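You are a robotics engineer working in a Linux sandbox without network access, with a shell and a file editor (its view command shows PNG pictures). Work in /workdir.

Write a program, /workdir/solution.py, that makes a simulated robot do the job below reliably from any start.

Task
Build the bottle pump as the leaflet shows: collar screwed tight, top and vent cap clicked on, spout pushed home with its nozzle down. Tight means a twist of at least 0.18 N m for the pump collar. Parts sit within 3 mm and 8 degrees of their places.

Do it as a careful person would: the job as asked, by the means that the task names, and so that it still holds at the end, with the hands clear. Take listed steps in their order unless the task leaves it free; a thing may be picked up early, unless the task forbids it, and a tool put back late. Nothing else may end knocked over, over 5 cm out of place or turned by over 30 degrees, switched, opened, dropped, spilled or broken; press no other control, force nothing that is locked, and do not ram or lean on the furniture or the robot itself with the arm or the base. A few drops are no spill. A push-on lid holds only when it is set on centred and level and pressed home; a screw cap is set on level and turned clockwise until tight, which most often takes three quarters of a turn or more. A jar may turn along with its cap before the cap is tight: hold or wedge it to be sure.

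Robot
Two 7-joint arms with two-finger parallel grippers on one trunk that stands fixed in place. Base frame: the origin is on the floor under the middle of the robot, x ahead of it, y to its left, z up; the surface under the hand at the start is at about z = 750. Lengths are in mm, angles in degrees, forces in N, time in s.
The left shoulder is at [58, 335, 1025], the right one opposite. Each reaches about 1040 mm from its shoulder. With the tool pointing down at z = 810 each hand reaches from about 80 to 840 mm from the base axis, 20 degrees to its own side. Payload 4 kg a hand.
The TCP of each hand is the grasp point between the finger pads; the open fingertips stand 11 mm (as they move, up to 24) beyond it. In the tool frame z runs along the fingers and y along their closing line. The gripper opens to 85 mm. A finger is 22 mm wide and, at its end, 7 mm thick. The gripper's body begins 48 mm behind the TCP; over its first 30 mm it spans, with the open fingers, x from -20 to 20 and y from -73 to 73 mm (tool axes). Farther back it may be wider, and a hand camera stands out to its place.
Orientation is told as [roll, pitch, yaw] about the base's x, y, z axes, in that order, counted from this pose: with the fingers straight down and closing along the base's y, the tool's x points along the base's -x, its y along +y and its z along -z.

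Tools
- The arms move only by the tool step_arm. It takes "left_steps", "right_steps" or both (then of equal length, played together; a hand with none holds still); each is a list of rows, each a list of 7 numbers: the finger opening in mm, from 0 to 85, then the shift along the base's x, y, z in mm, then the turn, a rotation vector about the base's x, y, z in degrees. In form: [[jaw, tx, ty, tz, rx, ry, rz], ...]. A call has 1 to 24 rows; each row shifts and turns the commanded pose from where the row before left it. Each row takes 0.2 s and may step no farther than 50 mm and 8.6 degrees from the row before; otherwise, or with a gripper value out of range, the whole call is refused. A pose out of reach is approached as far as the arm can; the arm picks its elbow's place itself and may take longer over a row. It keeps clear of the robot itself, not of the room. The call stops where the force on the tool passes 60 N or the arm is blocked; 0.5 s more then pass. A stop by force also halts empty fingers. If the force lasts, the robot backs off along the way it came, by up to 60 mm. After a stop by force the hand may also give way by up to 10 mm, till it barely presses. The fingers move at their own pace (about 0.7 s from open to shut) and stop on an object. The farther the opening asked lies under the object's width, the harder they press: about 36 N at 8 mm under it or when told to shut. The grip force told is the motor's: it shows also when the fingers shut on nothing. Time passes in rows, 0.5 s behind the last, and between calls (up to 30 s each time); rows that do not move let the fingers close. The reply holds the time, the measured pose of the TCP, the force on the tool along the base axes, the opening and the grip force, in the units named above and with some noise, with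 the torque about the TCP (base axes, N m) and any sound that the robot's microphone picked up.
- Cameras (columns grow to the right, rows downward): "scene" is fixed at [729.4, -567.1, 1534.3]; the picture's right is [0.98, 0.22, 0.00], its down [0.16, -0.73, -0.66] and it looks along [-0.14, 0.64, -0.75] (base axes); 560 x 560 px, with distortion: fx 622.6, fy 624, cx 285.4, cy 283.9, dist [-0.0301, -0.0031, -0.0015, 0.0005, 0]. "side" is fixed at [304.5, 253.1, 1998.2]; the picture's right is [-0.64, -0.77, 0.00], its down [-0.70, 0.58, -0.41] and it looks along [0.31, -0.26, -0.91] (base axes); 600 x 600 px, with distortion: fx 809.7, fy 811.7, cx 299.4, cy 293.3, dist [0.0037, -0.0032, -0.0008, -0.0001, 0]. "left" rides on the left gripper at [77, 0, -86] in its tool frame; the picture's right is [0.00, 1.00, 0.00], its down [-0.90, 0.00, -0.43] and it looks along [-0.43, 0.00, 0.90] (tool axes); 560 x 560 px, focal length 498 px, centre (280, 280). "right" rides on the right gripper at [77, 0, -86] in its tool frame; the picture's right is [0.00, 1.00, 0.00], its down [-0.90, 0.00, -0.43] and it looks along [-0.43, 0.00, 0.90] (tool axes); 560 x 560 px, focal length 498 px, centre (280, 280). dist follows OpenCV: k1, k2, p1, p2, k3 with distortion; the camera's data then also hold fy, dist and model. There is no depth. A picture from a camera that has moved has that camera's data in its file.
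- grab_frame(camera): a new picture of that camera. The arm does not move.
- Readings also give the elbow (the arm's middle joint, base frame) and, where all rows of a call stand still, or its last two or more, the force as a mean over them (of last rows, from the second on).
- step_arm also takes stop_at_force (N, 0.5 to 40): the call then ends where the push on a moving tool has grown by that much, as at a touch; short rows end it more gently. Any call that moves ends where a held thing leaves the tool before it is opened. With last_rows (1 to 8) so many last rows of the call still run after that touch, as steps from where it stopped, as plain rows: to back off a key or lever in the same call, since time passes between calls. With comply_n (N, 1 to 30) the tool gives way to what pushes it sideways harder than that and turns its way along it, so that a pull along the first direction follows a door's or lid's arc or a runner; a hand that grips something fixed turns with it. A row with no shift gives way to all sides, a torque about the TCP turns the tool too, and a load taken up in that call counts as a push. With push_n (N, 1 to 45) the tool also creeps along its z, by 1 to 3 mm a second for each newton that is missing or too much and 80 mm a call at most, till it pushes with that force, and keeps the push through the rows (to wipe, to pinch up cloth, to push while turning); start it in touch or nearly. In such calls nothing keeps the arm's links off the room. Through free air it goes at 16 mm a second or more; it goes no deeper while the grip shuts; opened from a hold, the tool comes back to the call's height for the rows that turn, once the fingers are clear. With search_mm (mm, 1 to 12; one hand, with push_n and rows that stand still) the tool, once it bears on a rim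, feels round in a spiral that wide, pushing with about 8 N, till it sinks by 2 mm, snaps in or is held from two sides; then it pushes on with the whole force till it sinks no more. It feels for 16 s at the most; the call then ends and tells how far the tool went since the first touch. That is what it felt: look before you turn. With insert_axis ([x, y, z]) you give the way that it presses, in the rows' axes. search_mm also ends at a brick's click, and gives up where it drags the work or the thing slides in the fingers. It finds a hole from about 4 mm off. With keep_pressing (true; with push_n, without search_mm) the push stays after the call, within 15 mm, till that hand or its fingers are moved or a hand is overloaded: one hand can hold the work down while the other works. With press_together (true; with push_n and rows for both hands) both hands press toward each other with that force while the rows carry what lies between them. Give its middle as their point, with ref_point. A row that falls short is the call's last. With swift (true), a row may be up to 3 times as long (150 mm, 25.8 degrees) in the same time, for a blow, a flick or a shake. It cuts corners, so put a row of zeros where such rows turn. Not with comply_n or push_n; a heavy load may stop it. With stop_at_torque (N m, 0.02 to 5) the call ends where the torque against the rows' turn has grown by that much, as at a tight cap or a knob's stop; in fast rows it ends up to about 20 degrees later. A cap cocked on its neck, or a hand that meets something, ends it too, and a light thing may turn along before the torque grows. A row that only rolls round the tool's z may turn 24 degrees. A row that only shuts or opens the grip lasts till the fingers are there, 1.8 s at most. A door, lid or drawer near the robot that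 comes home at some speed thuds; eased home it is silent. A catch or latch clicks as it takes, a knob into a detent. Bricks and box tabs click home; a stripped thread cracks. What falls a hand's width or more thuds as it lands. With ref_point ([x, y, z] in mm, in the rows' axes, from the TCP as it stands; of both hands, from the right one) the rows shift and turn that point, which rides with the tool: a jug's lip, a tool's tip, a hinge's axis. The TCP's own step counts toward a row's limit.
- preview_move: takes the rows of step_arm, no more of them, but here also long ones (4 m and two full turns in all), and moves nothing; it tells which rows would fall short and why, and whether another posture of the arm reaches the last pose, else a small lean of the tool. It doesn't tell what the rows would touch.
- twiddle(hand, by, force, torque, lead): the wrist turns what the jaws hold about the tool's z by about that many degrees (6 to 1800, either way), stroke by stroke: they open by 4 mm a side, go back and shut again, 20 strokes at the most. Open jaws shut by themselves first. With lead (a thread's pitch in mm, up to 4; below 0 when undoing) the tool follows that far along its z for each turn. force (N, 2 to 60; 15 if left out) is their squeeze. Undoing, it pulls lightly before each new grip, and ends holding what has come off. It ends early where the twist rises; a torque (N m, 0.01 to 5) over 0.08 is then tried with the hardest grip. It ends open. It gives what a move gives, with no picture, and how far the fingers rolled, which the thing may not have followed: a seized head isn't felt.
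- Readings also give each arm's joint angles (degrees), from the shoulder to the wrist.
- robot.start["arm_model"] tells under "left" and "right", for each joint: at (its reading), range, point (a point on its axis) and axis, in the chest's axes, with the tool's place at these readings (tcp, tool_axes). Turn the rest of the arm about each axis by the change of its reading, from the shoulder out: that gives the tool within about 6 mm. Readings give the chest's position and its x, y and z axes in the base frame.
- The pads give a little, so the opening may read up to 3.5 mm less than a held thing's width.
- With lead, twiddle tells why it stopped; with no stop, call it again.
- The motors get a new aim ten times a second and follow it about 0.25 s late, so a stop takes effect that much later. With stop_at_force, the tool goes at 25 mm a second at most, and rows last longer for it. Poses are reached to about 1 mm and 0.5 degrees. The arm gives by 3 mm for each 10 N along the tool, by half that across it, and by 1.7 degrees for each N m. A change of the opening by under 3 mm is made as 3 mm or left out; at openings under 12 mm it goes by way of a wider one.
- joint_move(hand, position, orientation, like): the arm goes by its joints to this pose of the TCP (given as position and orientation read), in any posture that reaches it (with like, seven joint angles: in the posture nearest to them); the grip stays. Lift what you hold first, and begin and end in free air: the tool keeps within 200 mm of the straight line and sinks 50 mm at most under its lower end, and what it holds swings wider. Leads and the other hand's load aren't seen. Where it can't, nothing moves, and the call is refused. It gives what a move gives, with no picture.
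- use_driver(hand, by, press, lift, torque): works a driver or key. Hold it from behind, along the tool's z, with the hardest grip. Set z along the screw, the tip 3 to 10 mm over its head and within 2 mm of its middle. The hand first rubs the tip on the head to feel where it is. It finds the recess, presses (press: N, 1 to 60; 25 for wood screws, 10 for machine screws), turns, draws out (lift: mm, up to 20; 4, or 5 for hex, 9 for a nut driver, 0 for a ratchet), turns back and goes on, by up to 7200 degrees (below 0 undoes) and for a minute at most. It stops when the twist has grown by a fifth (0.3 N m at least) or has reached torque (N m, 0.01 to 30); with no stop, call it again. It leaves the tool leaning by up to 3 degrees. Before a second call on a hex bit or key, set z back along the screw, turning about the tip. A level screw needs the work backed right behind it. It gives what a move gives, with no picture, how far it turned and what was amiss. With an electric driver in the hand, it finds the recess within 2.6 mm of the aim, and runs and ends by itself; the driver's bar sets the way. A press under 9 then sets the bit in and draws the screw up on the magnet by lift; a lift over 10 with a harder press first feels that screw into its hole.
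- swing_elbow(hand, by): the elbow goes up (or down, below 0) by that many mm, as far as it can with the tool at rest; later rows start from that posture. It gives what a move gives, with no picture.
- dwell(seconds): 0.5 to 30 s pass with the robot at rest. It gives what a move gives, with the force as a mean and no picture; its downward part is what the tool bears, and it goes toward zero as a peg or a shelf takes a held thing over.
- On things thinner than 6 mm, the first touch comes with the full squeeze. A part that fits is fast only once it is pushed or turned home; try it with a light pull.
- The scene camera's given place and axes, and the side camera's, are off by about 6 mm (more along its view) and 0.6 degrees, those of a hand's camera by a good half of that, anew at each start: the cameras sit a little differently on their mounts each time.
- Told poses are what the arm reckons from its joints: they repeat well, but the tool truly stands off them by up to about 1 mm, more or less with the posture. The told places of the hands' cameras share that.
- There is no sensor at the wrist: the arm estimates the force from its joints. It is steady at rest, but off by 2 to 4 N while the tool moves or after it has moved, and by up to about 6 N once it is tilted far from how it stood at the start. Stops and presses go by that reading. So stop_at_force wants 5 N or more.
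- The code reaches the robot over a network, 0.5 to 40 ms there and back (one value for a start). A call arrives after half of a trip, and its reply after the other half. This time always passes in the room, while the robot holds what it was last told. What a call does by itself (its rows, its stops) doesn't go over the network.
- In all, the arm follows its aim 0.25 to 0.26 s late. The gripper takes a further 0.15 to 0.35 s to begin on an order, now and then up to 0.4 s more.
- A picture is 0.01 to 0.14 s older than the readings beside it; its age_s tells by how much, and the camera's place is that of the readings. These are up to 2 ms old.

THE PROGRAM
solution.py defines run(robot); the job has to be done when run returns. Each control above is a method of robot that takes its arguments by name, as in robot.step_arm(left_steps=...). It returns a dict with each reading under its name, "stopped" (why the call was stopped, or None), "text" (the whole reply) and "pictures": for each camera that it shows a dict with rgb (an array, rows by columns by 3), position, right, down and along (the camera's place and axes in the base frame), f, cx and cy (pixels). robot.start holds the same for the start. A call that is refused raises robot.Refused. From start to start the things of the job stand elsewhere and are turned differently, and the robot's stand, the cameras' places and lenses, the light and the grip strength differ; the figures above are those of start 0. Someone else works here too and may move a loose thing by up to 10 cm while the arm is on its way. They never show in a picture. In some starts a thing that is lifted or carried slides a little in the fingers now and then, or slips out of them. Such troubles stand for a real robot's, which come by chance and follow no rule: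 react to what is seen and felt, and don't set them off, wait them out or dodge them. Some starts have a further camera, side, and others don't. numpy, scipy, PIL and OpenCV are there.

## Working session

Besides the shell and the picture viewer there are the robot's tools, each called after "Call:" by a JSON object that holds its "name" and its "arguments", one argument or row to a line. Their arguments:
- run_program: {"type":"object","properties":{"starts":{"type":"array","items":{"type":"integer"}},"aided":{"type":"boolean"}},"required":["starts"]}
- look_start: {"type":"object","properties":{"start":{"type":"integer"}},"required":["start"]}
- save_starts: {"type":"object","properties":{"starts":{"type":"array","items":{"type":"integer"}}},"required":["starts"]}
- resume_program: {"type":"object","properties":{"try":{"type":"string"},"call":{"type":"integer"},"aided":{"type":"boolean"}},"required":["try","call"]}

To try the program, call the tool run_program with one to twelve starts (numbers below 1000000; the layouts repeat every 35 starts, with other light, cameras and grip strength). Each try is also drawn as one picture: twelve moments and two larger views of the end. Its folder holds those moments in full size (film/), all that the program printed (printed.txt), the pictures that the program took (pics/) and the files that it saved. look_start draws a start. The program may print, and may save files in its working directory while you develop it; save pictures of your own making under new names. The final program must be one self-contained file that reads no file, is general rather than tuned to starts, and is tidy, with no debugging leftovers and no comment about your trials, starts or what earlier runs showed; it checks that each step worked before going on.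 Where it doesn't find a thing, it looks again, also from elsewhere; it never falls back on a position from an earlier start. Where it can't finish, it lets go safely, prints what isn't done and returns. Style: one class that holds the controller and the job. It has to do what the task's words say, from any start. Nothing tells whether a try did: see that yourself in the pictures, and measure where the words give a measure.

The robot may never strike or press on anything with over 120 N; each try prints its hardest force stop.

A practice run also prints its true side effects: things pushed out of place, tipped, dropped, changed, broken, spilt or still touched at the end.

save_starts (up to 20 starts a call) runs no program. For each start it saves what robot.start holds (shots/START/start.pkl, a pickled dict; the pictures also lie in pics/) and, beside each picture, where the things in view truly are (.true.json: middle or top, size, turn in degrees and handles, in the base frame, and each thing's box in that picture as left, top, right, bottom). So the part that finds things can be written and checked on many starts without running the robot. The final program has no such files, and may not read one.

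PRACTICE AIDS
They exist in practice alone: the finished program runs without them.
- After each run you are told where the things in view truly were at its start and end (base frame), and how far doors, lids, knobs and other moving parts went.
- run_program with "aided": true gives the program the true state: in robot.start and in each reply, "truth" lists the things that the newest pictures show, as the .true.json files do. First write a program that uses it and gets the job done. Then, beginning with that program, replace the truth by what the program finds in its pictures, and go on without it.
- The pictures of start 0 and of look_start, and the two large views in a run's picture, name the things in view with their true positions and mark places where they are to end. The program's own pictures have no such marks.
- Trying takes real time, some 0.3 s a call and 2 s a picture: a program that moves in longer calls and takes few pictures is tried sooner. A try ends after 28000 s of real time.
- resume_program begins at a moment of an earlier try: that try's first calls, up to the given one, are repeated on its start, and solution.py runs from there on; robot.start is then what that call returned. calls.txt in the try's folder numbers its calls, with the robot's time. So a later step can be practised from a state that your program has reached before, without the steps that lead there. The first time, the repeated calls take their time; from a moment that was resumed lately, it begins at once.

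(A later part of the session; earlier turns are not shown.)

```bash
cd /workdir && wc -l src/*.py && sed -n 1,420p src/e_ctrl.py
```

```text
   83 src/a_geom.py
  161 src/b_shapes.py
  185 src/c_vision.py
  360 src/d_find.py
  833 src/e_ctrl.py
    2 src/z_run.py
 1624 total
# ------------------------------------------------------------ controller, job

HANDS = ("left", "right")
SIDE = {"left": 1, "right": -1}
OTHER = {"left": "right", "right": "left"}
TOWARD_RIGHT, TOWARD_LEFT = -95, 85
EASY_JOINTS = [0, 15, -10, 110, 5, 55, 0]
FOUND = 0.12
ATTEMPTS = 8


class PumpBuilder:
    """A step that goes wrong raises RuntimeError; persist() then takes stock and tries it again."""

    def __init__(self, robot):
        self.robot = robot
        self.state = robot.start
        self.troubles = (RuntimeError, robot.Refused)
        self.shoulder = {hand: np.array(robot.start["arm_model"][hand]["point"][1]) + robot.start["chest position"]
                         for hand in HANDS}
        self.opening = {hand: 85.0 for hand in HANDS}
        self.mount = {hand: pose() for hand in HANDS}
        self.places = {}        # things on the table, in the base frame
        self.fitted = {}        # parts on the pump, in the body's frame
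        self.clicked = set()    # parts that were heard to snap on
        self.missing = set()    # parts that are not where they were last seen
        self.strays = set()     # parts that have been missing, and may lie any way up
        self.load = None        # the part being carried: its hand, name and pose in the tool's frame
        self.steadying = False  # whether the right hand holds the pump
        self.heard = ""
        self.survey_views = []

    # ---- readings and plain moves

    def call(self, control, **arguments):
        reply = getattr(self.robot, control)(**arguments)
        self.state = {**self.state, "heard": "", **reply}
        self.heard += str(self.state["heard"])
        return reply.get("stopped")

    def tool(self, hand):
        R = Rotation.from_euler("xyz", self.state[hand + "_orientation"], degrees=True).as_matrix()
        return pose(self.state[hand + "_position"], R @ DOWN)

    def width(self, hand):
        return self.state[hand + "_gripper_width"]

    def force(self, hand):
        return np.array(self.state[hand + "_wrist_force"])

    def play(self, hand, steps, **options):
        """Runs (shift, turn) steps; returns why they were stopped, or None."""
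        rows = [[float(v) for v in (self.opening[hand], *shift, *rotation)] for shift, rotation in steps]
        stopped = None
        while rows and not stopped:
            stopped, rows = self.call("step_arm", **{hand + "_steps": rows[:24]}, **options), rows[24:]
        if self.load and self.width(self.load.hand) < PARTS[self.load.name].width - 4.5:
            lost, self.load = self.load, None
            self.places[lost.name] = self.tool(lost.hand) @ lost.pose
            self.missing.add(lost.name)
            raise RuntimeError(f"the {lost.name} has left the fingers")
        return stopped

    def carries(self, hand):
        return self.load is not None and self.load.hand == hand

    def rest(self, hand, rows=1):
        self.play(hand, [(np.zeros(3), np.zeros(3))] * rows)

    def jaws(self, hand, opening):
        self.opening[hand] = float(np.clip(opening, 0, 85))
        self.rest(hand)

    def open_if_empty(self, hand):
        if not self.carries(hand):
            self.opening[hand] = 85.0

    def is_at(self, hand, goal, mm, degrees):
        miss = inverse(self.tool(hand)) @ goal
        return np.linalg.norm(miss[:3, 3]) < mm and np.linalg.norm(turn_of(miss[:3, :3])) < degrees

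    def follow(self, hand, steps, goal):
        """Plays steps that lead to the goal, and sees that the hand gets there."""
        stopped = self.play(hand, steps)
        if stopped or not self.is_at(hand, goal, 6, 4):
            raise RuntimeError(f"the {hand} hand did not get to {goal[:3, 3].round()} ({stopped or 'out of reach'})")

    def glide(self, hand, goal, pace=40.0):
        self.follow(hand, steps_through([self.tool(hand), goal], pace), goal)

    def creep(self, hand, goal):
        """Moves slowly along the tool to the goal; tells whether it got there before it touched anything."""
        self.play(hand, steps_through([self.tool(hand), goal], 5), stop_at_force=8)
        return (goal[:3, 3] - self.tool(hand)[:3, 3]) @ goal[:3, 2] < 2.5

    def nudge(self, hand, shift, pace=40.0, **options):
        n = int(np.linalg.norm(shift) / pace) + 1
        return self.play(hand, [(np.asarray(shift, float) / n, np.zeros(3))] * n, **options)

    def settle(self, hand, goal, within=0.4):
        for _ in range(4):
            if not self.is_at(hand, goal, within, 0.5):
                self.glide(hand, goal)

    def can_play(self, hand, steps):
        """Asks the robot whether the arm can follow the steps."""
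        size = len(steps) // 24 + 1
        rows = []
        for k in range(0, len(steps), size):
            R = np.eye(3)
            for _, rotation in steps[k:k + size]:
                R = turn(rotation) @ R
            rows.append([float(v) for v in (self.opening[hand], *sum(s for s, _ in steps[k:k + size]), *turn_of(R))])
        return not rows or "fall short" not in self.robot.preview_move(**{hand + "_steps": rows})["text"]

    # ---- moves among the things

    def things(self):
        return {**self.places, **{name: self.places["body"] @ T for name, T in self.fitted.items() if "body" in self.places}}

    def route(self, hand, *goals):
        """Steps over everything to the first goal, if the arm can follow them and go on to the other goals.

        The wrist turns the way that winds it less. A part is carried slowly, and no higher than need be.
        """
        carried, start, loaded = hand_points(self.opening[hand]), self.tool(hand), self.carries(hand)
        if loaded:
            carried = np.vstack([carried, apply(self.load.pose, surface(self.load.name, 6)[0])])
        obstacles = cloud_of(self.things(), 4.0)
        sweep = wrap(bearing(goals[0][:3, 3] - self.shoulder[hand]) - bearing(start[:3, 3] - self.shoulder[hand]))
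        wrist = self.state[hand + "_joint angles"][6] + SIDE[hand] * (tilt_and_twist(start, goals[0])[1] + sweep)
        for long_way in (True, False) if abs(wrist) > 180 else (False, True):
            poses = lifted(between(start, goals[0], 29, long_way), carried, obstacles, loaded and "body" not in self.missing)
            steps = steps_through([start, *poses, goals[0]], 16 if loaded else 40)
            if self.can_play(hand, steps + steps_through(list(goals))):
                return steps
        return None

    def travel(self, hand, *goals):
        """Goes over everything to the first of the goals that the arm can reach."""
        for goal in goals:
            steps = self.route(hand, goal)
            if steps is not None:
                return self.follow(hand, steps, goal)
        raise RuntimeError(f"the {hand} arm has no way to where it is needed")

    def parked(self, hand):
        return pose((350, 380 * SIDE[hand], 1000), tool_axes(180))

    def park(self, hand):
        if not self.is_at(hand, self.parked(hand), 10, 10):
            self.open_if_empty(hand)
            self.travel(hand, self.parked(hand))

    def unwind(self, hand):
        """Parks an arm by its joints, in a posture that leaves each of them room to turn."""
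        easy = np.abs(np.array(self.state[hand + "_joint angles"]) - EASY_JOINTS).max() < 60
        if not (easy and self.is_at(hand, self.parked(hand), 10, 10)):
            self.nudge(hand, Z * max(TABLE + 250 - self.tool(hand)[2, 3], 0))
            with suppress(self.robot.Refused):
                self.call("joint_move", hand=hand, position=self.parked(hand)[:3, 3].tolist(), orientation=[0, 0, 180], like=EASY_JOINTS)

    def make_room(self, hand):
        """Takes the other arm out of the way."""
        if hand == "right":
            self.unsteady()
        if not self.steadying:
            self.park(OTHER[hand])

    def within_reach(self, hand, T):
        return NEAREST < np.linalg.norm(T[:3, 3] - WRIST * T[:3, 2] - self.shoulder[hand]) < REACH

    def strain(self, hand, T):
        """How awkward a tool pose is for the arm; infinite if it is out of reach, there or on the way there."""
        easy = swing(-Z, T[:3, 2]) @ tool_axes(bearing(T[:3, 3] - self.shoulder[hand]) + 180)
        twist = abs(turn_of(easy.T @ T[:3, :3])[2])
        possible = twist < 150 and self.within_reach(hand, T) and self.within_reach(hand, shifted(T, 50 * (Z - T[:3, 2])))
        return (twist / 100) ** 2 if possible else np.inf

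    def choose(self, name, options, margin, wanted=5.0, least=0.8):
        """The (cost, hand, tool pose) option that best combines a low cost, an easy posture and room for the hand.

        The hand needs room both shut on the part and opened by the margin.
        """
        queue = [(cost + self.strain(hand, T), k, None) for k, (cost, hand, T) in enumerate(options)]
        heapify(queue)
        others = {key: T for key, T in self.things().items() if key != name}
        clouds = ((PARTS[name].width + margin, cloud_of(self.things(), 3.0)), (PARTS[name].width, cloud_of(others, 3.0)))
        refused = []
        while queue and queue[0][0] < np.inf and len(refused) < 8:
            cost, k, gap = heappop(queue)
            _, hand, T = options[k]
            if any(hand == other and np.abs(T - U)[:3, :3].max() < 0.3 and np.abs(T - U).max() < 25 for other, U in refused):
                continue
            if gap is None:
                gap = min(clearance(T, opening, points[np.abs(points - T[:3, 3]).max(1) < 230]) for opening, points in clouds)
                if gap > least:
                    heappush(queue, (cost + 1.2 * max(wanted - gap, 0), k, gap))
                continue
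            self.make_room(hand)
            if self.route(hand, T @ pose(-50 * Z), T) is not None:
                note("choose", hand, "cost %.1f gap %.1f yaw %.0f tilt %.0f" % (cost, gap, bearing(-T[:3, 0]), angle(T[:3, 2], -Z)))
                return hand, T
            refused.append((hand, T))
        return None, None

    # ---- looking

    def look(self, hand):
        self.rest(hand)
        self.call("grab_frame", camera=hand)
        return make_view(self.state["pictures"][hand], self.mount[hand], self.tool(hand), self.width(hand))

    def view_from_above(self, hand, x, y, height, ahead=0.0):
        """Looks down from over (x, y), or from as near to that as the arm reaches, at a point that far ahead of it."""
        outward = unit((np.array([x, y, 0]) - self.shoulder[hand]) * [1, 1, 0])
        eyes = [np.array([x, y, TABLE + height]) - back * outward for back in sorted(range(-200, 500, 40), key=abs)]
        goals = [camera_pose(eye, swing(-Z, (x + ahead, y, TABLE) - eye) @ tool_axes(180 - 90 * SIDE[hand], 25.5), 0) for eye in eyes]
        self.open_if_empty(hand)
        self.travel(hand, *[goal for goal in goals if self.within_reach(hand, goal)][:6])
        view = self.look(hand)
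        if self.carries(hand):
            points = surface(self.load.name)[0]
            view.blockers.append(([box(points.min(0), points.max(0), "dark")], view.tool @ self.load.pose))
        return view

    def survey(self):
        """Looks over the table and notes the furniture and the parts."""
        self.unwind("right")
        self.unwind("left")
        self.survey_views = [self.view_from_above("left", 620, y, 450, ahead)
                             for y, ahead in ((420, -20), (290, 70), (160, -20), (30, 70), (-100, 0))]
        self.places.update(find_furniture(self.survey_views))
        for name in PARTS:
            merit, T = find_part(self.survey_views, make_grid(*WORKSPACE, 2.5), name, attitudes(name), taken_by(self.places, name))
            note("survey", name, merit, T=T)
            if merit > FOUND:
                self.places[name] = T
        self.missing = set(PARTS) - set(self.places)

    def search(self, name, decoys=()):
        """Finds a missing part: around its last place, then all over the table from both sides, but not at the decoys."""
        self.missing.add(name)
        self.strays.add(name)
        self.unsteady()
        rounds = [("left", [(x, y, 430) for y in (460, 240, 20)]) for x in (680, 400)]
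        rounds += [("right", [(x, y, 430) for y in (20, -200, -420)]) for x in (680, 400)]
        if name in self.places:
            x, y = apply(self.places[name], middle(name))[:2]
            hand = self.load.hand if self.load else "left" if y > -60 else "right"
            rounds.insert(0, (hand, [(x, y + 60, 380), (x, y - 60, 380)]))
        others, extras = (self.places, self.fittings()) if name == "body" else (self.things(), ())
        for hand, stations in rounds:
            self.make_room(hand)
            views = [self.view_from_above(hand, *station) for station in stations]
            spots = np.array(stations)[:, :2]
            grid = make_grid(spots.min(0) - 260, spots.max(0) + 260, 2.5)
            merit, T = find_stray(views, grid, name, np.vstack([taken_by(others, name), *decoys]), extras)
            note("search", name, merit, T=T)
            if merit > FOUND:
                self.places[name] = upright(T) if name == "body" and stands(T) else T
                self.missing.remove(name)
                return
        raise RuntimeError(f"the {name} is nowhere to be seen")

    def fittings(self, without=None):
        """The solids of the parts on the pump, in the body's frame."""
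        return [Record(**{**vars(solid), "frame": T @ solid.frame})
                for name, T in self.fitted.items() for solid in SHAPES[name] if name not in ("spring", without)]

    def locate_pump(self, view, without=None):
        """Finds the pump near its last place, leaving a doubtful part out of account."""
        blockers = [(SHAPES[without], self.places["body"] @ self.fitted[without])] if without in self.fitted else []
        if self.load:
            blockers.append((SHAPES[self.load.name], view.tool @ self.load.pose))
        shape = SHAPES["body"] + self.fittings(without)
        T, support = fit([view], shape, self.places["body"], [4, 4, 0, 0, 0, 4], blockers=blockers)
        note("pump", "body", support, T=T)
        if support < 0.42 or not stands(T):
            self.missing.add("body")
            raise RuntimeError("the pump is not where it stood")
        self.places["body"] = T

    def locate_load(self, view):
        """Finds how the part sits in the fingers, where it may have swivelled or slid; if by much, it counts as fallen."""
        name, before, axes = self.load.name, view.tool @ self.load.pose, view.tool[:3, :3]
        tips, tilt = apply(view.tool, Z * fingertip(PARTS[name].width)), 1 if name == "spring" else 4
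        (T, support), slid = (fit_part([view], name, before, [1.5, 1, slide, 1, tilt, 1], axes, tips) for slide in (0.4, 5))
        if abs((slid[0] - before)[:3, 3] @ axes[:, 2]) > (3.5 if name == "spring" else 2) and slid[1] > support + 0.01:
            T, support = slid
        if support < 0.42:
            guesses = [moved(shifted(before, axes[:, 2] * slide), np.r_[0, 0, 0, 0, swivel, 0], axes, tips)
                       for slide, swivel in product((2, 10, 18), (-36, -18, 0, 18, 36))]
            far = max((fit_part([view], name, guess, [3, 1, 4, 1, 8, 1], axes, tips) for guess in guesses), key=lambda pair: pair[1])
            if far[1] > support + 0.1:
                T, support = far
        note("load", name, support, (inverse(view.tool) @ T - self.load.pose)[:3, 3].round(1), T=T)
        if support > 0.25:
            self.load.pose = inverse(view.tool) @ T
            axis = 0 if name == "spout" else 2
            self.load.fallen |= angle(T[:3, axis], before[:3, axis]) > 15

    def sight_on_pump(self, name, T, back=0):
        """Looks down on the pump; returns the pose near T at which a part is seen there, or None."""
        hand = "left" if self.steadying else min(HANDS, key=lambda side: np.linalg.norm(self.tool(side)[:3, 3] - T[:3, 3]))
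        self.make_room(hand)
        self.opening[hand] = 85.0
        R = tool_axes(bearing(-self.tool(hand)[:3, 0]))
        self.travel(hand, pose(np.r_[T[:2, 3], self.pump_top() + 42] - back * R[:, 0], R))
        view, on_body = self.look(hand), inverse(self.places["body"]) @ T
        self.locate_pump(view, without=name)
        body = self.places["body"]
        T, pump = body @ on_body, [(SHAPES["body"] + self.fittings(name), body)]
        T, support = fit_part([view], name, T, [0.6, 0.6, 2.5, 2, 2, 0], np.eye(3), T[:3, 3], pump)
        merit = np.sqrt(colour_share(view, name, T, pump)) * support ** 2
        note("seat", name, support, merit, (inverse(body @ on_body) @ T)[:3, 3].round(1), round(angle(T[:3, 2], Z)), T=T)
        return T if merit > FOUND else None

    def pump_top(self):
        return cloud_of({name: T for name, T in self.things().items() if name == "body" or name in self.fitted})[:, 2].max()

    def calibrate(self, hand):
        """Learns how the hand's camera sits from four views of the body."""
        self.make_room(hand)
        self.opening[hand] = 85.0
        body, views = self.places["body"], []
        for yaw, lean, distance in ((90, 0, 190), (180, 25, 260), (240, -25, 200), (270, 0, 190)):
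            R = tool_axes(bearing(body[:3, 3] - self.shoulder[hand]) + yaw, lean)
            self.travel(hand, camera_pose(body[:3, 3] + Z * 80, R, distance))
            views.append(self.look(hand))
        mount, body, support = fit_mount(views, SHAPES["body"], body)
        note("mount", "body", support, mount[:3, 3].round(1), turn_of(mount[:3, :3]).round(2), T=body)
        if support < 0.45:
            raise RuntimeError("the body did not stand still for the camera")
        self.mount[hand], self.places["body"] = self.mount[hand] @ mount, body
        if hand == "left":
            for view in self.survey_views:
                view.camera = view.camera @ mount
            self.places.update(find_furniture(self.survey_views))
            for name in set(PARTS) & set(self.places) - {"body"}:
                self.places[name] = refine(self.survey_views, name, self.places[name])[0]

    # ---- picking and laying down

    def plan_grasp(self, name, hands, target=None):
        """The hand, its pose and its opening for taking a part; the jaws open less where there is little room."""
        T = self.places[name]
        grasps = spout_grasps(T) if name == "spout" else standing_grasps(name, T) if stands(T) else fallen_grasps(name, T)
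        toll = 8 if name in ("spout", "vent cap") else 0.5
        options = [(cost + toll * (hand == "right"), hand, G) for cost, G in grasps for hand in hands]
        if target is not None and stands(T):
            options = [(cost + self.strain(hand, target @ inverse(T) @ G), hand, G) for cost, hand, G in options]
        for limit, (margin, least, graze) in product((FUTILE, np.inf), ((23, 3, 0), (11, 2, 0), (7, 0.5, 1.5))[name != "body":]):
            raised = [(cost, hand, shifted(G, Z * graze)) for cost, hand, G in options if cost < limit]
            hand, goal = self.choose(name, raised, margin, least=least)
            if hand:
                return hand, shifted(goal, -Z * graze), float(PARTS[name].width + margin)
        self.missing.add(name)
        raise RuntimeError(f"there is no way to take hold of the {name}")

    def inspect(self, hand, name, goal):
        """Two close looks on the way to a grasp; tells whether the part rests as it did when the grasp was planned."""
        before = self.places[name]
        rise = (apply(before, surface(name)[0])[:, 2].max() - goal[2, 3] + 36) / -goal[2, 2]
        aside = 50 * np.sign((self.shoulder[hand] - goal[:3, 3]) @ goal[:3, 1])
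        taken = taken_by(self.places if name == "body" else self.things(), name)
        self.opening[hand], views = 85.0, []
        for shares in ((1, 0.6, 0.3), (0,)):
            self.travel(hand, *(goal @ pose((0, aside * share, -rise - 55 * share)) for share in shares))
            views.append(self.look(hand))
            last = self.places[name]
            if name in self.strays:
                merit, T = find_stray(views, grid_around(name, last), name, taken)
            else:
                merit, T = find_again(views[-1:], name, last, taken)
            note("inspect", name, merit, T=T)
            if merit < FOUND:
                self.missing.add(name)
                return False
            self.places[name] = T
        self.places[name] = settled(views, name, T, self.places.get("tray"))
        note("both", name, T=self.places[name])
        return np.linalg.norm(apply(T, middle(name)) - apply(last, middle(name))) < 6 and angle(T[:3, 2], before[:3, 2]) < 40

    def pick(self, name, target=None):
        """Takes a part with the hand that suits it, and that can bring it to the target pose if there is one."""
        decoys = []
        for _ in range(5):
            if name in self.missing:
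                self.search(name, decoys[1:])
            hand, goal, _ = self.plan_grasp(name, HANDS, target)
            if self.inspect(hand, name, goal):
                return self.grasp(name, *self.plan_grasp(name, [hand], target))
            decoys.append(apply(self.places[name], surface(name)[0]))
        raise RuntimeError(f"the {name} does not stay where it is seen")

    def grasp(self, name, hand, goal, opening):
        spec, T = PARTS[name], self.places[name]
        over = goal @ pose(-Z * (apply(T, surface(name)[0])[:, 2].max() - goal[2, 3] + 30) / -goal[2, 2])
        self.opening[hand] = opening
        self.travel(hand, over)
        self.settle(hand, over, 0.7)
        if self.creep(hand, goal):
            self.jaws(hand, spec.width - 8)
        note("grip", name, self.width(hand), self.state[hand + "_gripper_force"], "short %.1f" % ((goal[:3, 3] - self.tool(hand)[:3, 3]) @ goal[:3, 2]))
        if not -3.5 < self.width(hand) - spec.width < 1.6:
            self.let_go(hand)
            self.missing.add(name)
            raise RuntimeError(f"the fingers missed the {name}")
        self.load = Record(hand=hand, name=name, pose=inverse(self.tool(hand)) @ T, fallen=name != "spout" and not stands(T))
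        self.load.pose[1, 3] -= (inverse(self.tool(hand)) @ goal @ pose(Z * fingertip(spec.width)))[1, 3]
        del self.places[name]
        self.nudge(hand, 10 * (Z - goal[:3, 2]), 10)

    def let_go(self, hand, back=45):
        self.load = None
        self.jaws(hand, self.width(hand) + 11)
        self.nudge(hand, -self.tool(hand)[:3, 2] * back)

    def free_spots(self, centres, radius):
```

```bash
cd /workdir && sed -n 420,840p src/e_ctrl.py
```

```text
    def free_spots(self, centres, radius):
        """Those of the centres that have that much free table around them, else the freest."""
        points = cloud_of(self.things(), 4.0)[:, :2]
        rooms = [np.linalg.norm(points - centre, axis=1).min(initial=radius) for centre in centres]
        return [centre for centre, room in zip(centres, rooms) if room >= max(rooms)]

    def lay_down(self, spots, ways):
        """Sets the carried part on the table at one of the spots, in one of the (cost, attitude) ways."""
        hand, name = self.load.hand, self.load.name
        options = [(cost + 3 * drop, hand, shifted(resting(name, R, spot), Z * drop) @ inverse(self.load.pose))
                   for (cost, R), spot, drop in product(ways, spots, (0, 3, 8))]
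        _, goal = self.choose(name, options, 11, least=0)
        if goal is None:
            raise RuntimeError(f"there is no place to set the {name} down")
        self.travel(hand, shifted(goal, Z * 10))
        self.set_down()

    def set_down(self):
        """Lowers the carried part till the table bears it, and lets go."""
        hand, name = self.load.hand, self.load.name
        for _ in range(2):
            gap = apply(self.tool(hand) @ self.load.pose, surface(name)[0])[:, 2].min() - TABLE
            if gap > 2:
                self.nudge(hand, -Z * (gap + 8), 3, stop_at_force=7)
        T = self.tool(hand) @ self.load.pose
        note("laid", name, (apply(T, surface(name)[0])[:, 2].min() - TABLE).round(1), truth=name)
        self.places[name] = upright(T) if name == "body" and stands(T) else resting(name, T[:3, :3], apply(T, middle(name))[:2])
        self.let_go(hand)

    def lay_aside(self):
        """Puts the carried part where the left hand can take it in comfort, upright if it can be brought so."""
        name, held = self.load.name, self.load.pose
        spots = self.free_spots([np.array([x, y]) for y in (230, 280, 180, -180) for x in (430, 400, 370)], 85)[:4]
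        if name == "spout":
            R = (self.tool(self.load.hand) @ held)[:3, :3]
            R = turn(-Z * bearing(R[:, 0])) @ R
            ways = [(abs(wrap(yaw + 135)) / 45, turn(Z * yaw) @ swing(R[:, 0], X) @ R) for yaw in range(0, 360, 45)]
        else:
            ways = [(0, turn(Z * yaw) @ pitched(held, 0)) for yaw in range(0, 360, 30)]
            ways += [(abs(pitch) / 3, turn(Z * yaw) @ pitched(held, pitch)) for yaw in (75, 105, 255, 285) for pitch in (90, -90, 180)]
        self.lay_down(spots, ways)

    def take(self, name, target=None):
        """Picks a part up as it stands; one that has fallen over is first stood up again."""
        for _ in range(5):
            if not self.load:
                self.pick(name, target)
            if not self.load.fallen:
                return self.load.hand
            self.locate_load(self.look(self.load.hand))
            self.lay_aside()
        raise RuntimeError(f"the {name} does not stay upright")

    # ---- the steadying hand

    def steady(self, end):
        """The right hand holds the body by its outlet (end 1) or by the shelf opposite (end -1)."""
        if self.steadying:
            return
        body = self.places["body"]
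        out = body[:3, 0] * end
        goal = grip_pose(body[:3, 3] + out * 33 + Z * (55 if end > 0 else 50), tool_axes(bearing(out), 70), 18)
        self.opening["right"] = 45.0
        self.travel("right", shifted(goal, out * 50))
        self.steadying = True
        if self.creep("right", goal):
            self.jaws("right", 0)
        note("steady", self.width("right"), self.state["right_joint angles"])
        if not 13 < self.width("right") < 23:
            self.missing.add("body")
            raise RuntimeError("the right hand missed the pump")

    def unsteady(self):
        if self.steadying:
            self.jaws("right", 45)
            self.steadying = False
            self.nudge("right", -self.tool("right")[:3, 2] * 60)
            self.park("right")

    # ---- the steps of the job

    def stand_body(self, heading):
        """Stands the body on the free table between the arms, its outlet toward the heading."""
        self.take("body", pose((420, 0, TABLE), turn(Z * heading)))
        spots = self.free_spots([np.array([x, y]) for y in (0, -30, 30) for x in (430, 410, 390, 370, 350)], 85)
        self.lay_down(spots[:1], [(0, turn(Z * heading))])

    def over_seat(self, rise):
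        """The tool pose, near the present one, that holds the carried part upright this far over its seat."""
        R, held = self.tool(self.load.hand)[:3, :3], self.load.pose
        R = swing(R @ held[:3, 2], Z) @ R
        return pose(apply(self.places["body"], PARTS[self.load.name].seat) + Z * rise - R @ held[:3, 3], R)

    def fetch(self, name):
        """Takes a part so that it can go onto the pump; returns the hand and its pose with the part in place."""
        for _ in range(3):
            hand = self.take(name)
            body, held = self.places["body"], self.load.pose
            if name == "spout":
                homes = [body @ OUTLET @ pose(-PLUG * X, turn(X * roll)) @ inverse(held) for roll in range(0, 360, 5)]
                options = [(angle(T[:3, 2], -Z) / 5, hand, T) for T in homes if held[0, 0] > 0]
            else:
                seats = [body @ pose(PARTS[name].seat, turn(Z * yaw)) @ inverse(held) for yaw in range(0, 360, 10)]
                options = [((name == "vent cap") * angle(T[:3, 0], body[:3, 0]) / 20, hand, T) for T in seats]
            if hand == "left" or name not in ("spout", "vent cap"):
                _, goal = self.choose(name, options, 8, wanted=3)
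                if goal is not None:
                    return hand, goal
            self.lay_aside()
        raise RuntimeError(f"the {name} cannot be held the right way")

    def aim(self, hand):
        """Looks at the carried part and at the pump beside it."""
        view = self.look(hand)
        self.locate_load(view)
        self.locate_pump(view)
        if self.load.fallen:
            raise RuntimeError(f"the {self.load.name} has swivelled in the fingers")

    def put_on(self, name):
        """Puts a round part on its seat and sees that it stays there; one that sits askew is taken off again."""
        seat = PARTS[name].seat
        if name in self.missing and name in self.places and self.beside_seat(name, self.places[name]) < 20:
            self.retake(name, self.sight_on_pump(name, self.places["body"] @ pose(seat)))
        if name not in self.fitted:
            self.lower_onto_seat(name)
        self.check_seat(name)

    def beside_seat(self, name, T):
        return np.linalg.norm((apply(T, middle(name)) - apply(self.places["body"], PARTS[name].seat))[:2])

    def retake(self, name, T):
        """Grips a part that was seen at T on the pump; if it was not seen, it has to be searched for."""
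        self.places[name] = self.places["body"] @ pose(PARTS[name].seat) if T is None else T
        self.fitted.pop(name, None)
        self.missing.add(name)
        if T is not None:
            self.grasp(name, *self.plan_grasp(name, ["left"] if self.steadying else HANDS))
            self.missing.remove(name)

    def lower_onto_seat(self, name):
        """Aims, and lowers a part till it bears; if it catches on a rim, tries again a little to the side."""
        spec = PARTS[name]
        hand, goal = self.fetch(name)
        rise = self.pump_top() - TABLE - spec.seat[2] + 6
        aside = -unit(goal[:3, 0] * [1, 1, 0]) * (24 + 0.6 * spec.width) - (self.places["body"][:3, :3] @ spec.seat) * [1, 1, 0]
        lookout = shifted(goal, aside + Z * (rise + 18))
        for attempt in range(6):
            self.travel(hand, lookout)
            self.aim(hand)
            if name == "vent cap" and not self.steadying:
                self.steady(1)
                self.aim(hand)
            offset = turn(Z * 137 * attempt) @ X * 0.5 * np.sqrt(attempt)
            self.glide(hand, shifted(self.over_seat(rise + 12), offset), 16)
            drop = 12 if name == "vent cap" else rise
            self.glide(hand, shifted(self.over_seat(drop), offset), 16)
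            self.settle(hand, shifted(self.over_seat(drop), offset))
            self.heard = ""
            borne = self.nudge(hand, -Z * (drop + 6 + spec.press / 2), 3, stop_at_force=spec.press)
            T = inverse(self.places["body"]) @ self.tool(hand) @ self.load.pose
            gap = T[2, 3] - spec.seat[2]
            note("down", name, "gap %.1f" % gap, self.heard, self.force(hand), truth=name)
            if "snap" in self.heard:
                self.clicked.add(name)
            if name in self.clicked or (borne and gap < spec.slack):
                self.fitted[name] = pose(spec.seat, turn(Z * bearing(T[:3, 0])))
                return self.let_go(hand)
            self.nudge(hand, Z * (drop - gap), 16)
        self.lay_aside()
        raise RuntimeError(f"the {name} does not go down onto its seat")

    def check_seat(self, name):
        """Looks, from two places if need be, whether a part sits level and fully down."""
        for back in (0, 45):
            T = self.sight_on_pump(name, self.places["body"] @ self.fitted[name], back)
            if T is not None:
                down = T[2, 3] - TABLE - self.fitted[name][2, 3] < (9 if name == "spring" else 4)
                if name in self.clicked or (down and self.beside_seat(name, T) < 3 and angle(T[:3, 2], Z) < 8):
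                    return
        self.clicked.discard(name)
        self.retake(name, T)
        raise RuntimeError(f"the {name} does not sit on its seat")

    def twists(self):
        """The twist about the pump's axis that the two hands feel, as a mean."""
        self.rest("left", 5)
        felt = [self.state[hand + "_moment"][2] + np.cross(self.tool(hand)[:3, 3] - self.places["body"][:3, 3], self.force(hand))[2] / 1000
                for hand in HANDS]
        return np.array(felt)

    def screw_collar(self):
        """Turns the collar down stroke by stroke until both hands feel that it is tight."""
        spec, hand = PARTS["collar"], "left"
        self.make_room(hand)
        self.opening[hand] = 85.0
        first = bearing(self.places["body"][:3, 0]) + 205

        def grip(height, yaw):
            return grip_pose(self.places["body"][:3, 3] + Z * (height + 6), tool_axes(yaw), spec.width)

        self.travel(hand, grip(165, first))
        self.locate_pump(self.look(hand))
        self.steady(-1)
        self.locate_pump(self.look(hand))
        self.opening[hand] = spec.width + 11
        self.glide(hand, grip(self.fitted["collar"][2, 3] + 20, first))
        if not self.creep(hand, grip(self.fitted["collar"][2, 3], first)):
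            self.nudge(hand, Z * 70)
            raise RuntimeError("the fingers do not pass over the collar")
        for _ in range(18):
            height = self.fitted["collar"][2, 3]
            self.settle(hand, grip(height, first))
            slack = self.twists()
            self.jaws(hand, spec.width - 8)
            if abs(self.width(hand) - spec.width) > 3:
                self.let_go(hand, 70)
                raise RuntimeError("the fingers missed the collar")
            turned = 0
            while turned < 115:
                sink = -Z * PITCH * 5 / 360 * (height > SCREWED)
                stopped = self.play(hand, [(sink, -Z * 5)] * round((120 - turned) / 5), stop_at_torque=0.6)
                if stopped:
                    self.play(hand, [(np.zeros(3), -Z * 2)] * 3)
                felt = (self.twists() - slack) * [1, -1]
                turned = (first - bearing(-self.tool(hand)[:3, 0]) + 30) % 360 - 30
                note("stroke", round(turned), bool(stopped), felt.round(2), "h %.1f" % height, truth="collar")
                if felt.min() > 0.25 and felt.mean() > 0.35 and height < SCREWED + 4:
                    self.fitted["collar"][2, 3] = SCREWED
                    self.let_go(hand, 70)
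                    return self.check_collar()
            self.fitted["collar"][2, 3] = max(height - PITCH * turned / 360, SCREWED)
            self.jaws(hand, spec.width + 11)
        self.nudge(hand, Z * 85)
        raise RuntimeError("the collar does not get tight")

    def check_collar(self):
        T = self.sight_on_pump("collar", self.places["body"] @ self.fitted["collar"])
        if T is not None and T[2, 3] - TABLE > SCREWED + 3:
            self.fitted["collar"][2, 3] = T[2, 3] - TABLE
            raise RuntimeError("the collar is not all the way down")

    def outlet(self):
        return self.places["body"] @ OUTLET

    def plug_in_spout(self):
        """Slides the spout most of the way into the outlet, whichever way its nozzle points."""
        hand, home = self.fetch("spout")

        def holding(depth):
            held, mouth = self.load.pose, self.outlet()
            R = swing(home[:3, :3] @ held[:3, 0], mouth[:3, 0]) @ home[:3, :3]
            return pose(apply(mouth, -depth * X) - R @ held[:3, 3], R)

        for attempt in range(6):
            self.travel(hand, camera_pose(apply(self.places["body"], (20, 55, 60)), home[:3, :3], 240))
            self.aim(hand)
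            if not self.steadying:
                self.steady(-1)
                self.aim(hand)
            self.travel(hand, holding(-30))
            self.locate_load(self.look(hand))
            mouth = self.outlet()
            offset = mouth[:3, :3] @ turn(X * 137 * attempt) @ Z * 0.8 * np.sqrt(attempt)
            self.settle(hand, shifted(holding(-4), offset))
            self.nudge(hand, -mouth[:3, 0] * 22, 3, stop_at_force=10)
            T = inverse(mouth) @ self.tool(hand) @ self.load.pose
            note("plug", T[:3, 3].round(1), self.force(hand))
            if T[0, 3] < -14:
                self.fitted["spout"] = OUTLET @ pose(T[0, 3] * X, swing(T[:3, 0], X) @ T[:3, :3])
                self.load = None
                self.jaws(hand, 30)
                return
            self.glide(hand, holding(-30))
        raise RuntimeError("the spout does not enter the outlet")

    def on_spout(self, roll):
        """The left hand's pose across the plugged-in spout, rolled about it."""
        T = self.outlet() @ pose((self.fitted["spout"][0, 3] - OUTLET[0, 3] + 58) * X, turn(X * roll))
        return T @ grip_pose(-7 * Z, tool_axes(180), PARTS["spout"].width)

    def check_spout(self):
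        """Looks at the spout in the outlet; returns its depth and the turn of its nozzle from straight down."""
        self.opening["left"] = 50.0
        self.glide("left", shifted(self.on_spout(0), Z * 25))
        view, spout = self.look("left"), self.fitted["spout"]
        self.locate_pump(view, without="spout")
        del self.fitted["spout"]
        body = self.places["body"]
        pump = [(SHAPES["body"] + self.fittings(), body)]
        fits = [fit([view], SHAPES["spout"], body @ spout @ pose(R=turn(X * roll)), [4, 0.5, 0.5, 12, 2, 1.5], body[:3, :3], (20, 0, 0), pump)
                for roll in range(0, 360, 30)]
        T, support = max(fits, key=lambda pair: pair[1])
        if support < 0.35:
            self.places["spout"] = T
            self.missing.add("spout")
            raise RuntimeError("the spout is not in the outlet")
        T = inverse(self.outlet()) @ T
        roll = turn_of(swing(T[:3, 0], X) @ T[:3, :3])[0]
        note("spout", "spout", support, T[:3, 3].round(1), "roll %.1f" % roll, T=self.outlet() @ T)
        self.fitted["spout"] = OUTLET @ pose(T[0, 3] * X, turn(X * roll))
        return -T[0, 3], roll

    def bear(self, idle, wanted, limit):
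        """Moves the left hand along the outlet, by limit at most, till the right one feels the wanted pull (N)."""
        axis, gone = self.outlet()[:3, 0], 0.0
        for _ in range(16):
            missing = wanted - (self.force("right") - idle) @ axis
            step = np.clip(0.7 * missing, -5, 5)
            gone += step
            note("bear", wanted, missing, gone)
            if abs(missing) < 1 or abs(gone) > limit:
                break
            self.play("left", [(axis * step, np.zeros(3))] + [(np.zeros(3), np.zeros(3))] * 3)
        return abs(missing) < 1

    def push_spout_home(self):
        """Plugs the spout in, rolls its nozzle down, pushes it home and tries it with a light pull."""
        if "spout" not in self.fitted:
            self.plug_in_spout()
        else:
            self.travel("left", shifted(self.on_spout(0), Z * 25))
            self.check_spout()
            self.steady(-1)
        hand, fast = "left", False
        for _ in range(10):
            depth, roll = self.check_spout()
            if fast and abs(roll) < 5 and depth > PLUG - 2:
                return
            low, high = (next((side * lean for lean in (35, 22, 10)
                               if self.can_play(hand, steps_through([self.tool(hand), self.on_spout(side * lean)]))), 0) for side in (-1, 1))
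            stroke = np.clip(roll, low - high, high - low)
            start = np.clip(stroke, low, high)
            self.opening[hand] = 26.0
            self.glide(hand, shifted(self.on_spout(start), -self.on_spout(start)[:3, 2] * 20))
            self.glide(hand, self.on_spout(start), 10)
            self.jaws(hand, 3)
            if abs(self.width(hand) - PARTS["spout"].width) > 3:
                self.let_go(hand)
                raise RuntimeError("the fingers missed the spout")
            if abs(stroke) > 2:
                self.play(hand, steps_through([self.on_spout(start - stroke * k) for k in np.linspace(0, 1, 12)]))
                self.fitted["spout"] = self.fitted["spout"] @ pose(R=turn(-X * stroke))
            if abs(roll) < 6:
                self.rest(hand, 3)
                idle = self.force("right")
                fast = all(self.bear(idle, pull, limit) for pull, limit in ((-15, 40), (0, 30), (5, 12)))
                self.bear(idle, -12, 35)
                self.bear(idle, 0, 25)
                self.fitted["spout"][0, 3] = OUTLET[0, 3] - PLUG
            self.jaws(hand, 26)
            self.nudge(hand, -self.tool(hand)[:3, 2] * 20)
        raise RuntimeError("the spout does not hold with its nozzle down")

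    # ---- the whole job

    def persist(self, step, *arguments):
        for attempt in range(ATTEMPTS):
            try:
                if attempt in (3, 6):
                    self.withdraw()
                if attempt:
                    self.unsteady()
                if "body" in self.missing:
                    self.search("body")
                return step(*arguments)
            except self.troubles as trouble:
                note("TROUBLE", trouble, picture=True)
                if attempt == ATTEMPTS - 1:
                    raise

    def build(self):
        steps = [("survey the table", self.survey),
                 ("stand the body between the arms", self.stand_body, TOWARD_RIGHT),
                 ("set up the left camera", self.calibrate, "left"),
                 ("set up the right camera", self.calibrate, "right"),
                 ("click the vent cap on", self.put_on, "vent cap"),
                 ("let go of the pump", self.unsteady),
                 ("turn the body round", self.stand_body, TOWARD_LEFT),
                 ("put the valve in", self.put_on, "valve"),
                 ("put the spring in", self.put_on, "spring"),
                 ("put the spring cap on", self.put_on, "spring cap"),
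                 ("put the bellows on", self.put_on, "bellows"),
                 ("put the collar on", self.put_on, "collar"),
                 ("screw the collar tight", self.screw_collar),
                 ("click the top on", self.put_on, "top"),
                 ("push the spout home, nozzle down", self.push_spout_home)]
        for k, (title, *step) in enumerate(steps):
            try:
                note("STEP", title)
                self.persist(*step)
            except self.troubles as trouble:
                print(f"Stopped because {trouble}. Not done: {'; '.join(s[0] for s in steps[k:])}.")
                break
        else:
            print("The pump is built.")
        self.withdraw()
        if self.load:
            with suppress(*self.troubles):
                self.set_down()
            self.withdraw()

    def withdraw(self):
        """Lays down whatever is held and takes both hands up and away."""
        with suppress(*self.troubles):
            if self.load and "body" not in self.missing:
                self.lay_aside()
        for hand in HANDS:
            with suppress(*self.troubles):
                if hand == "right":
                    self.unsteady()
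                self.park(hand)
            with suppress(*self.troubles):
                self.unwind(hand)
```

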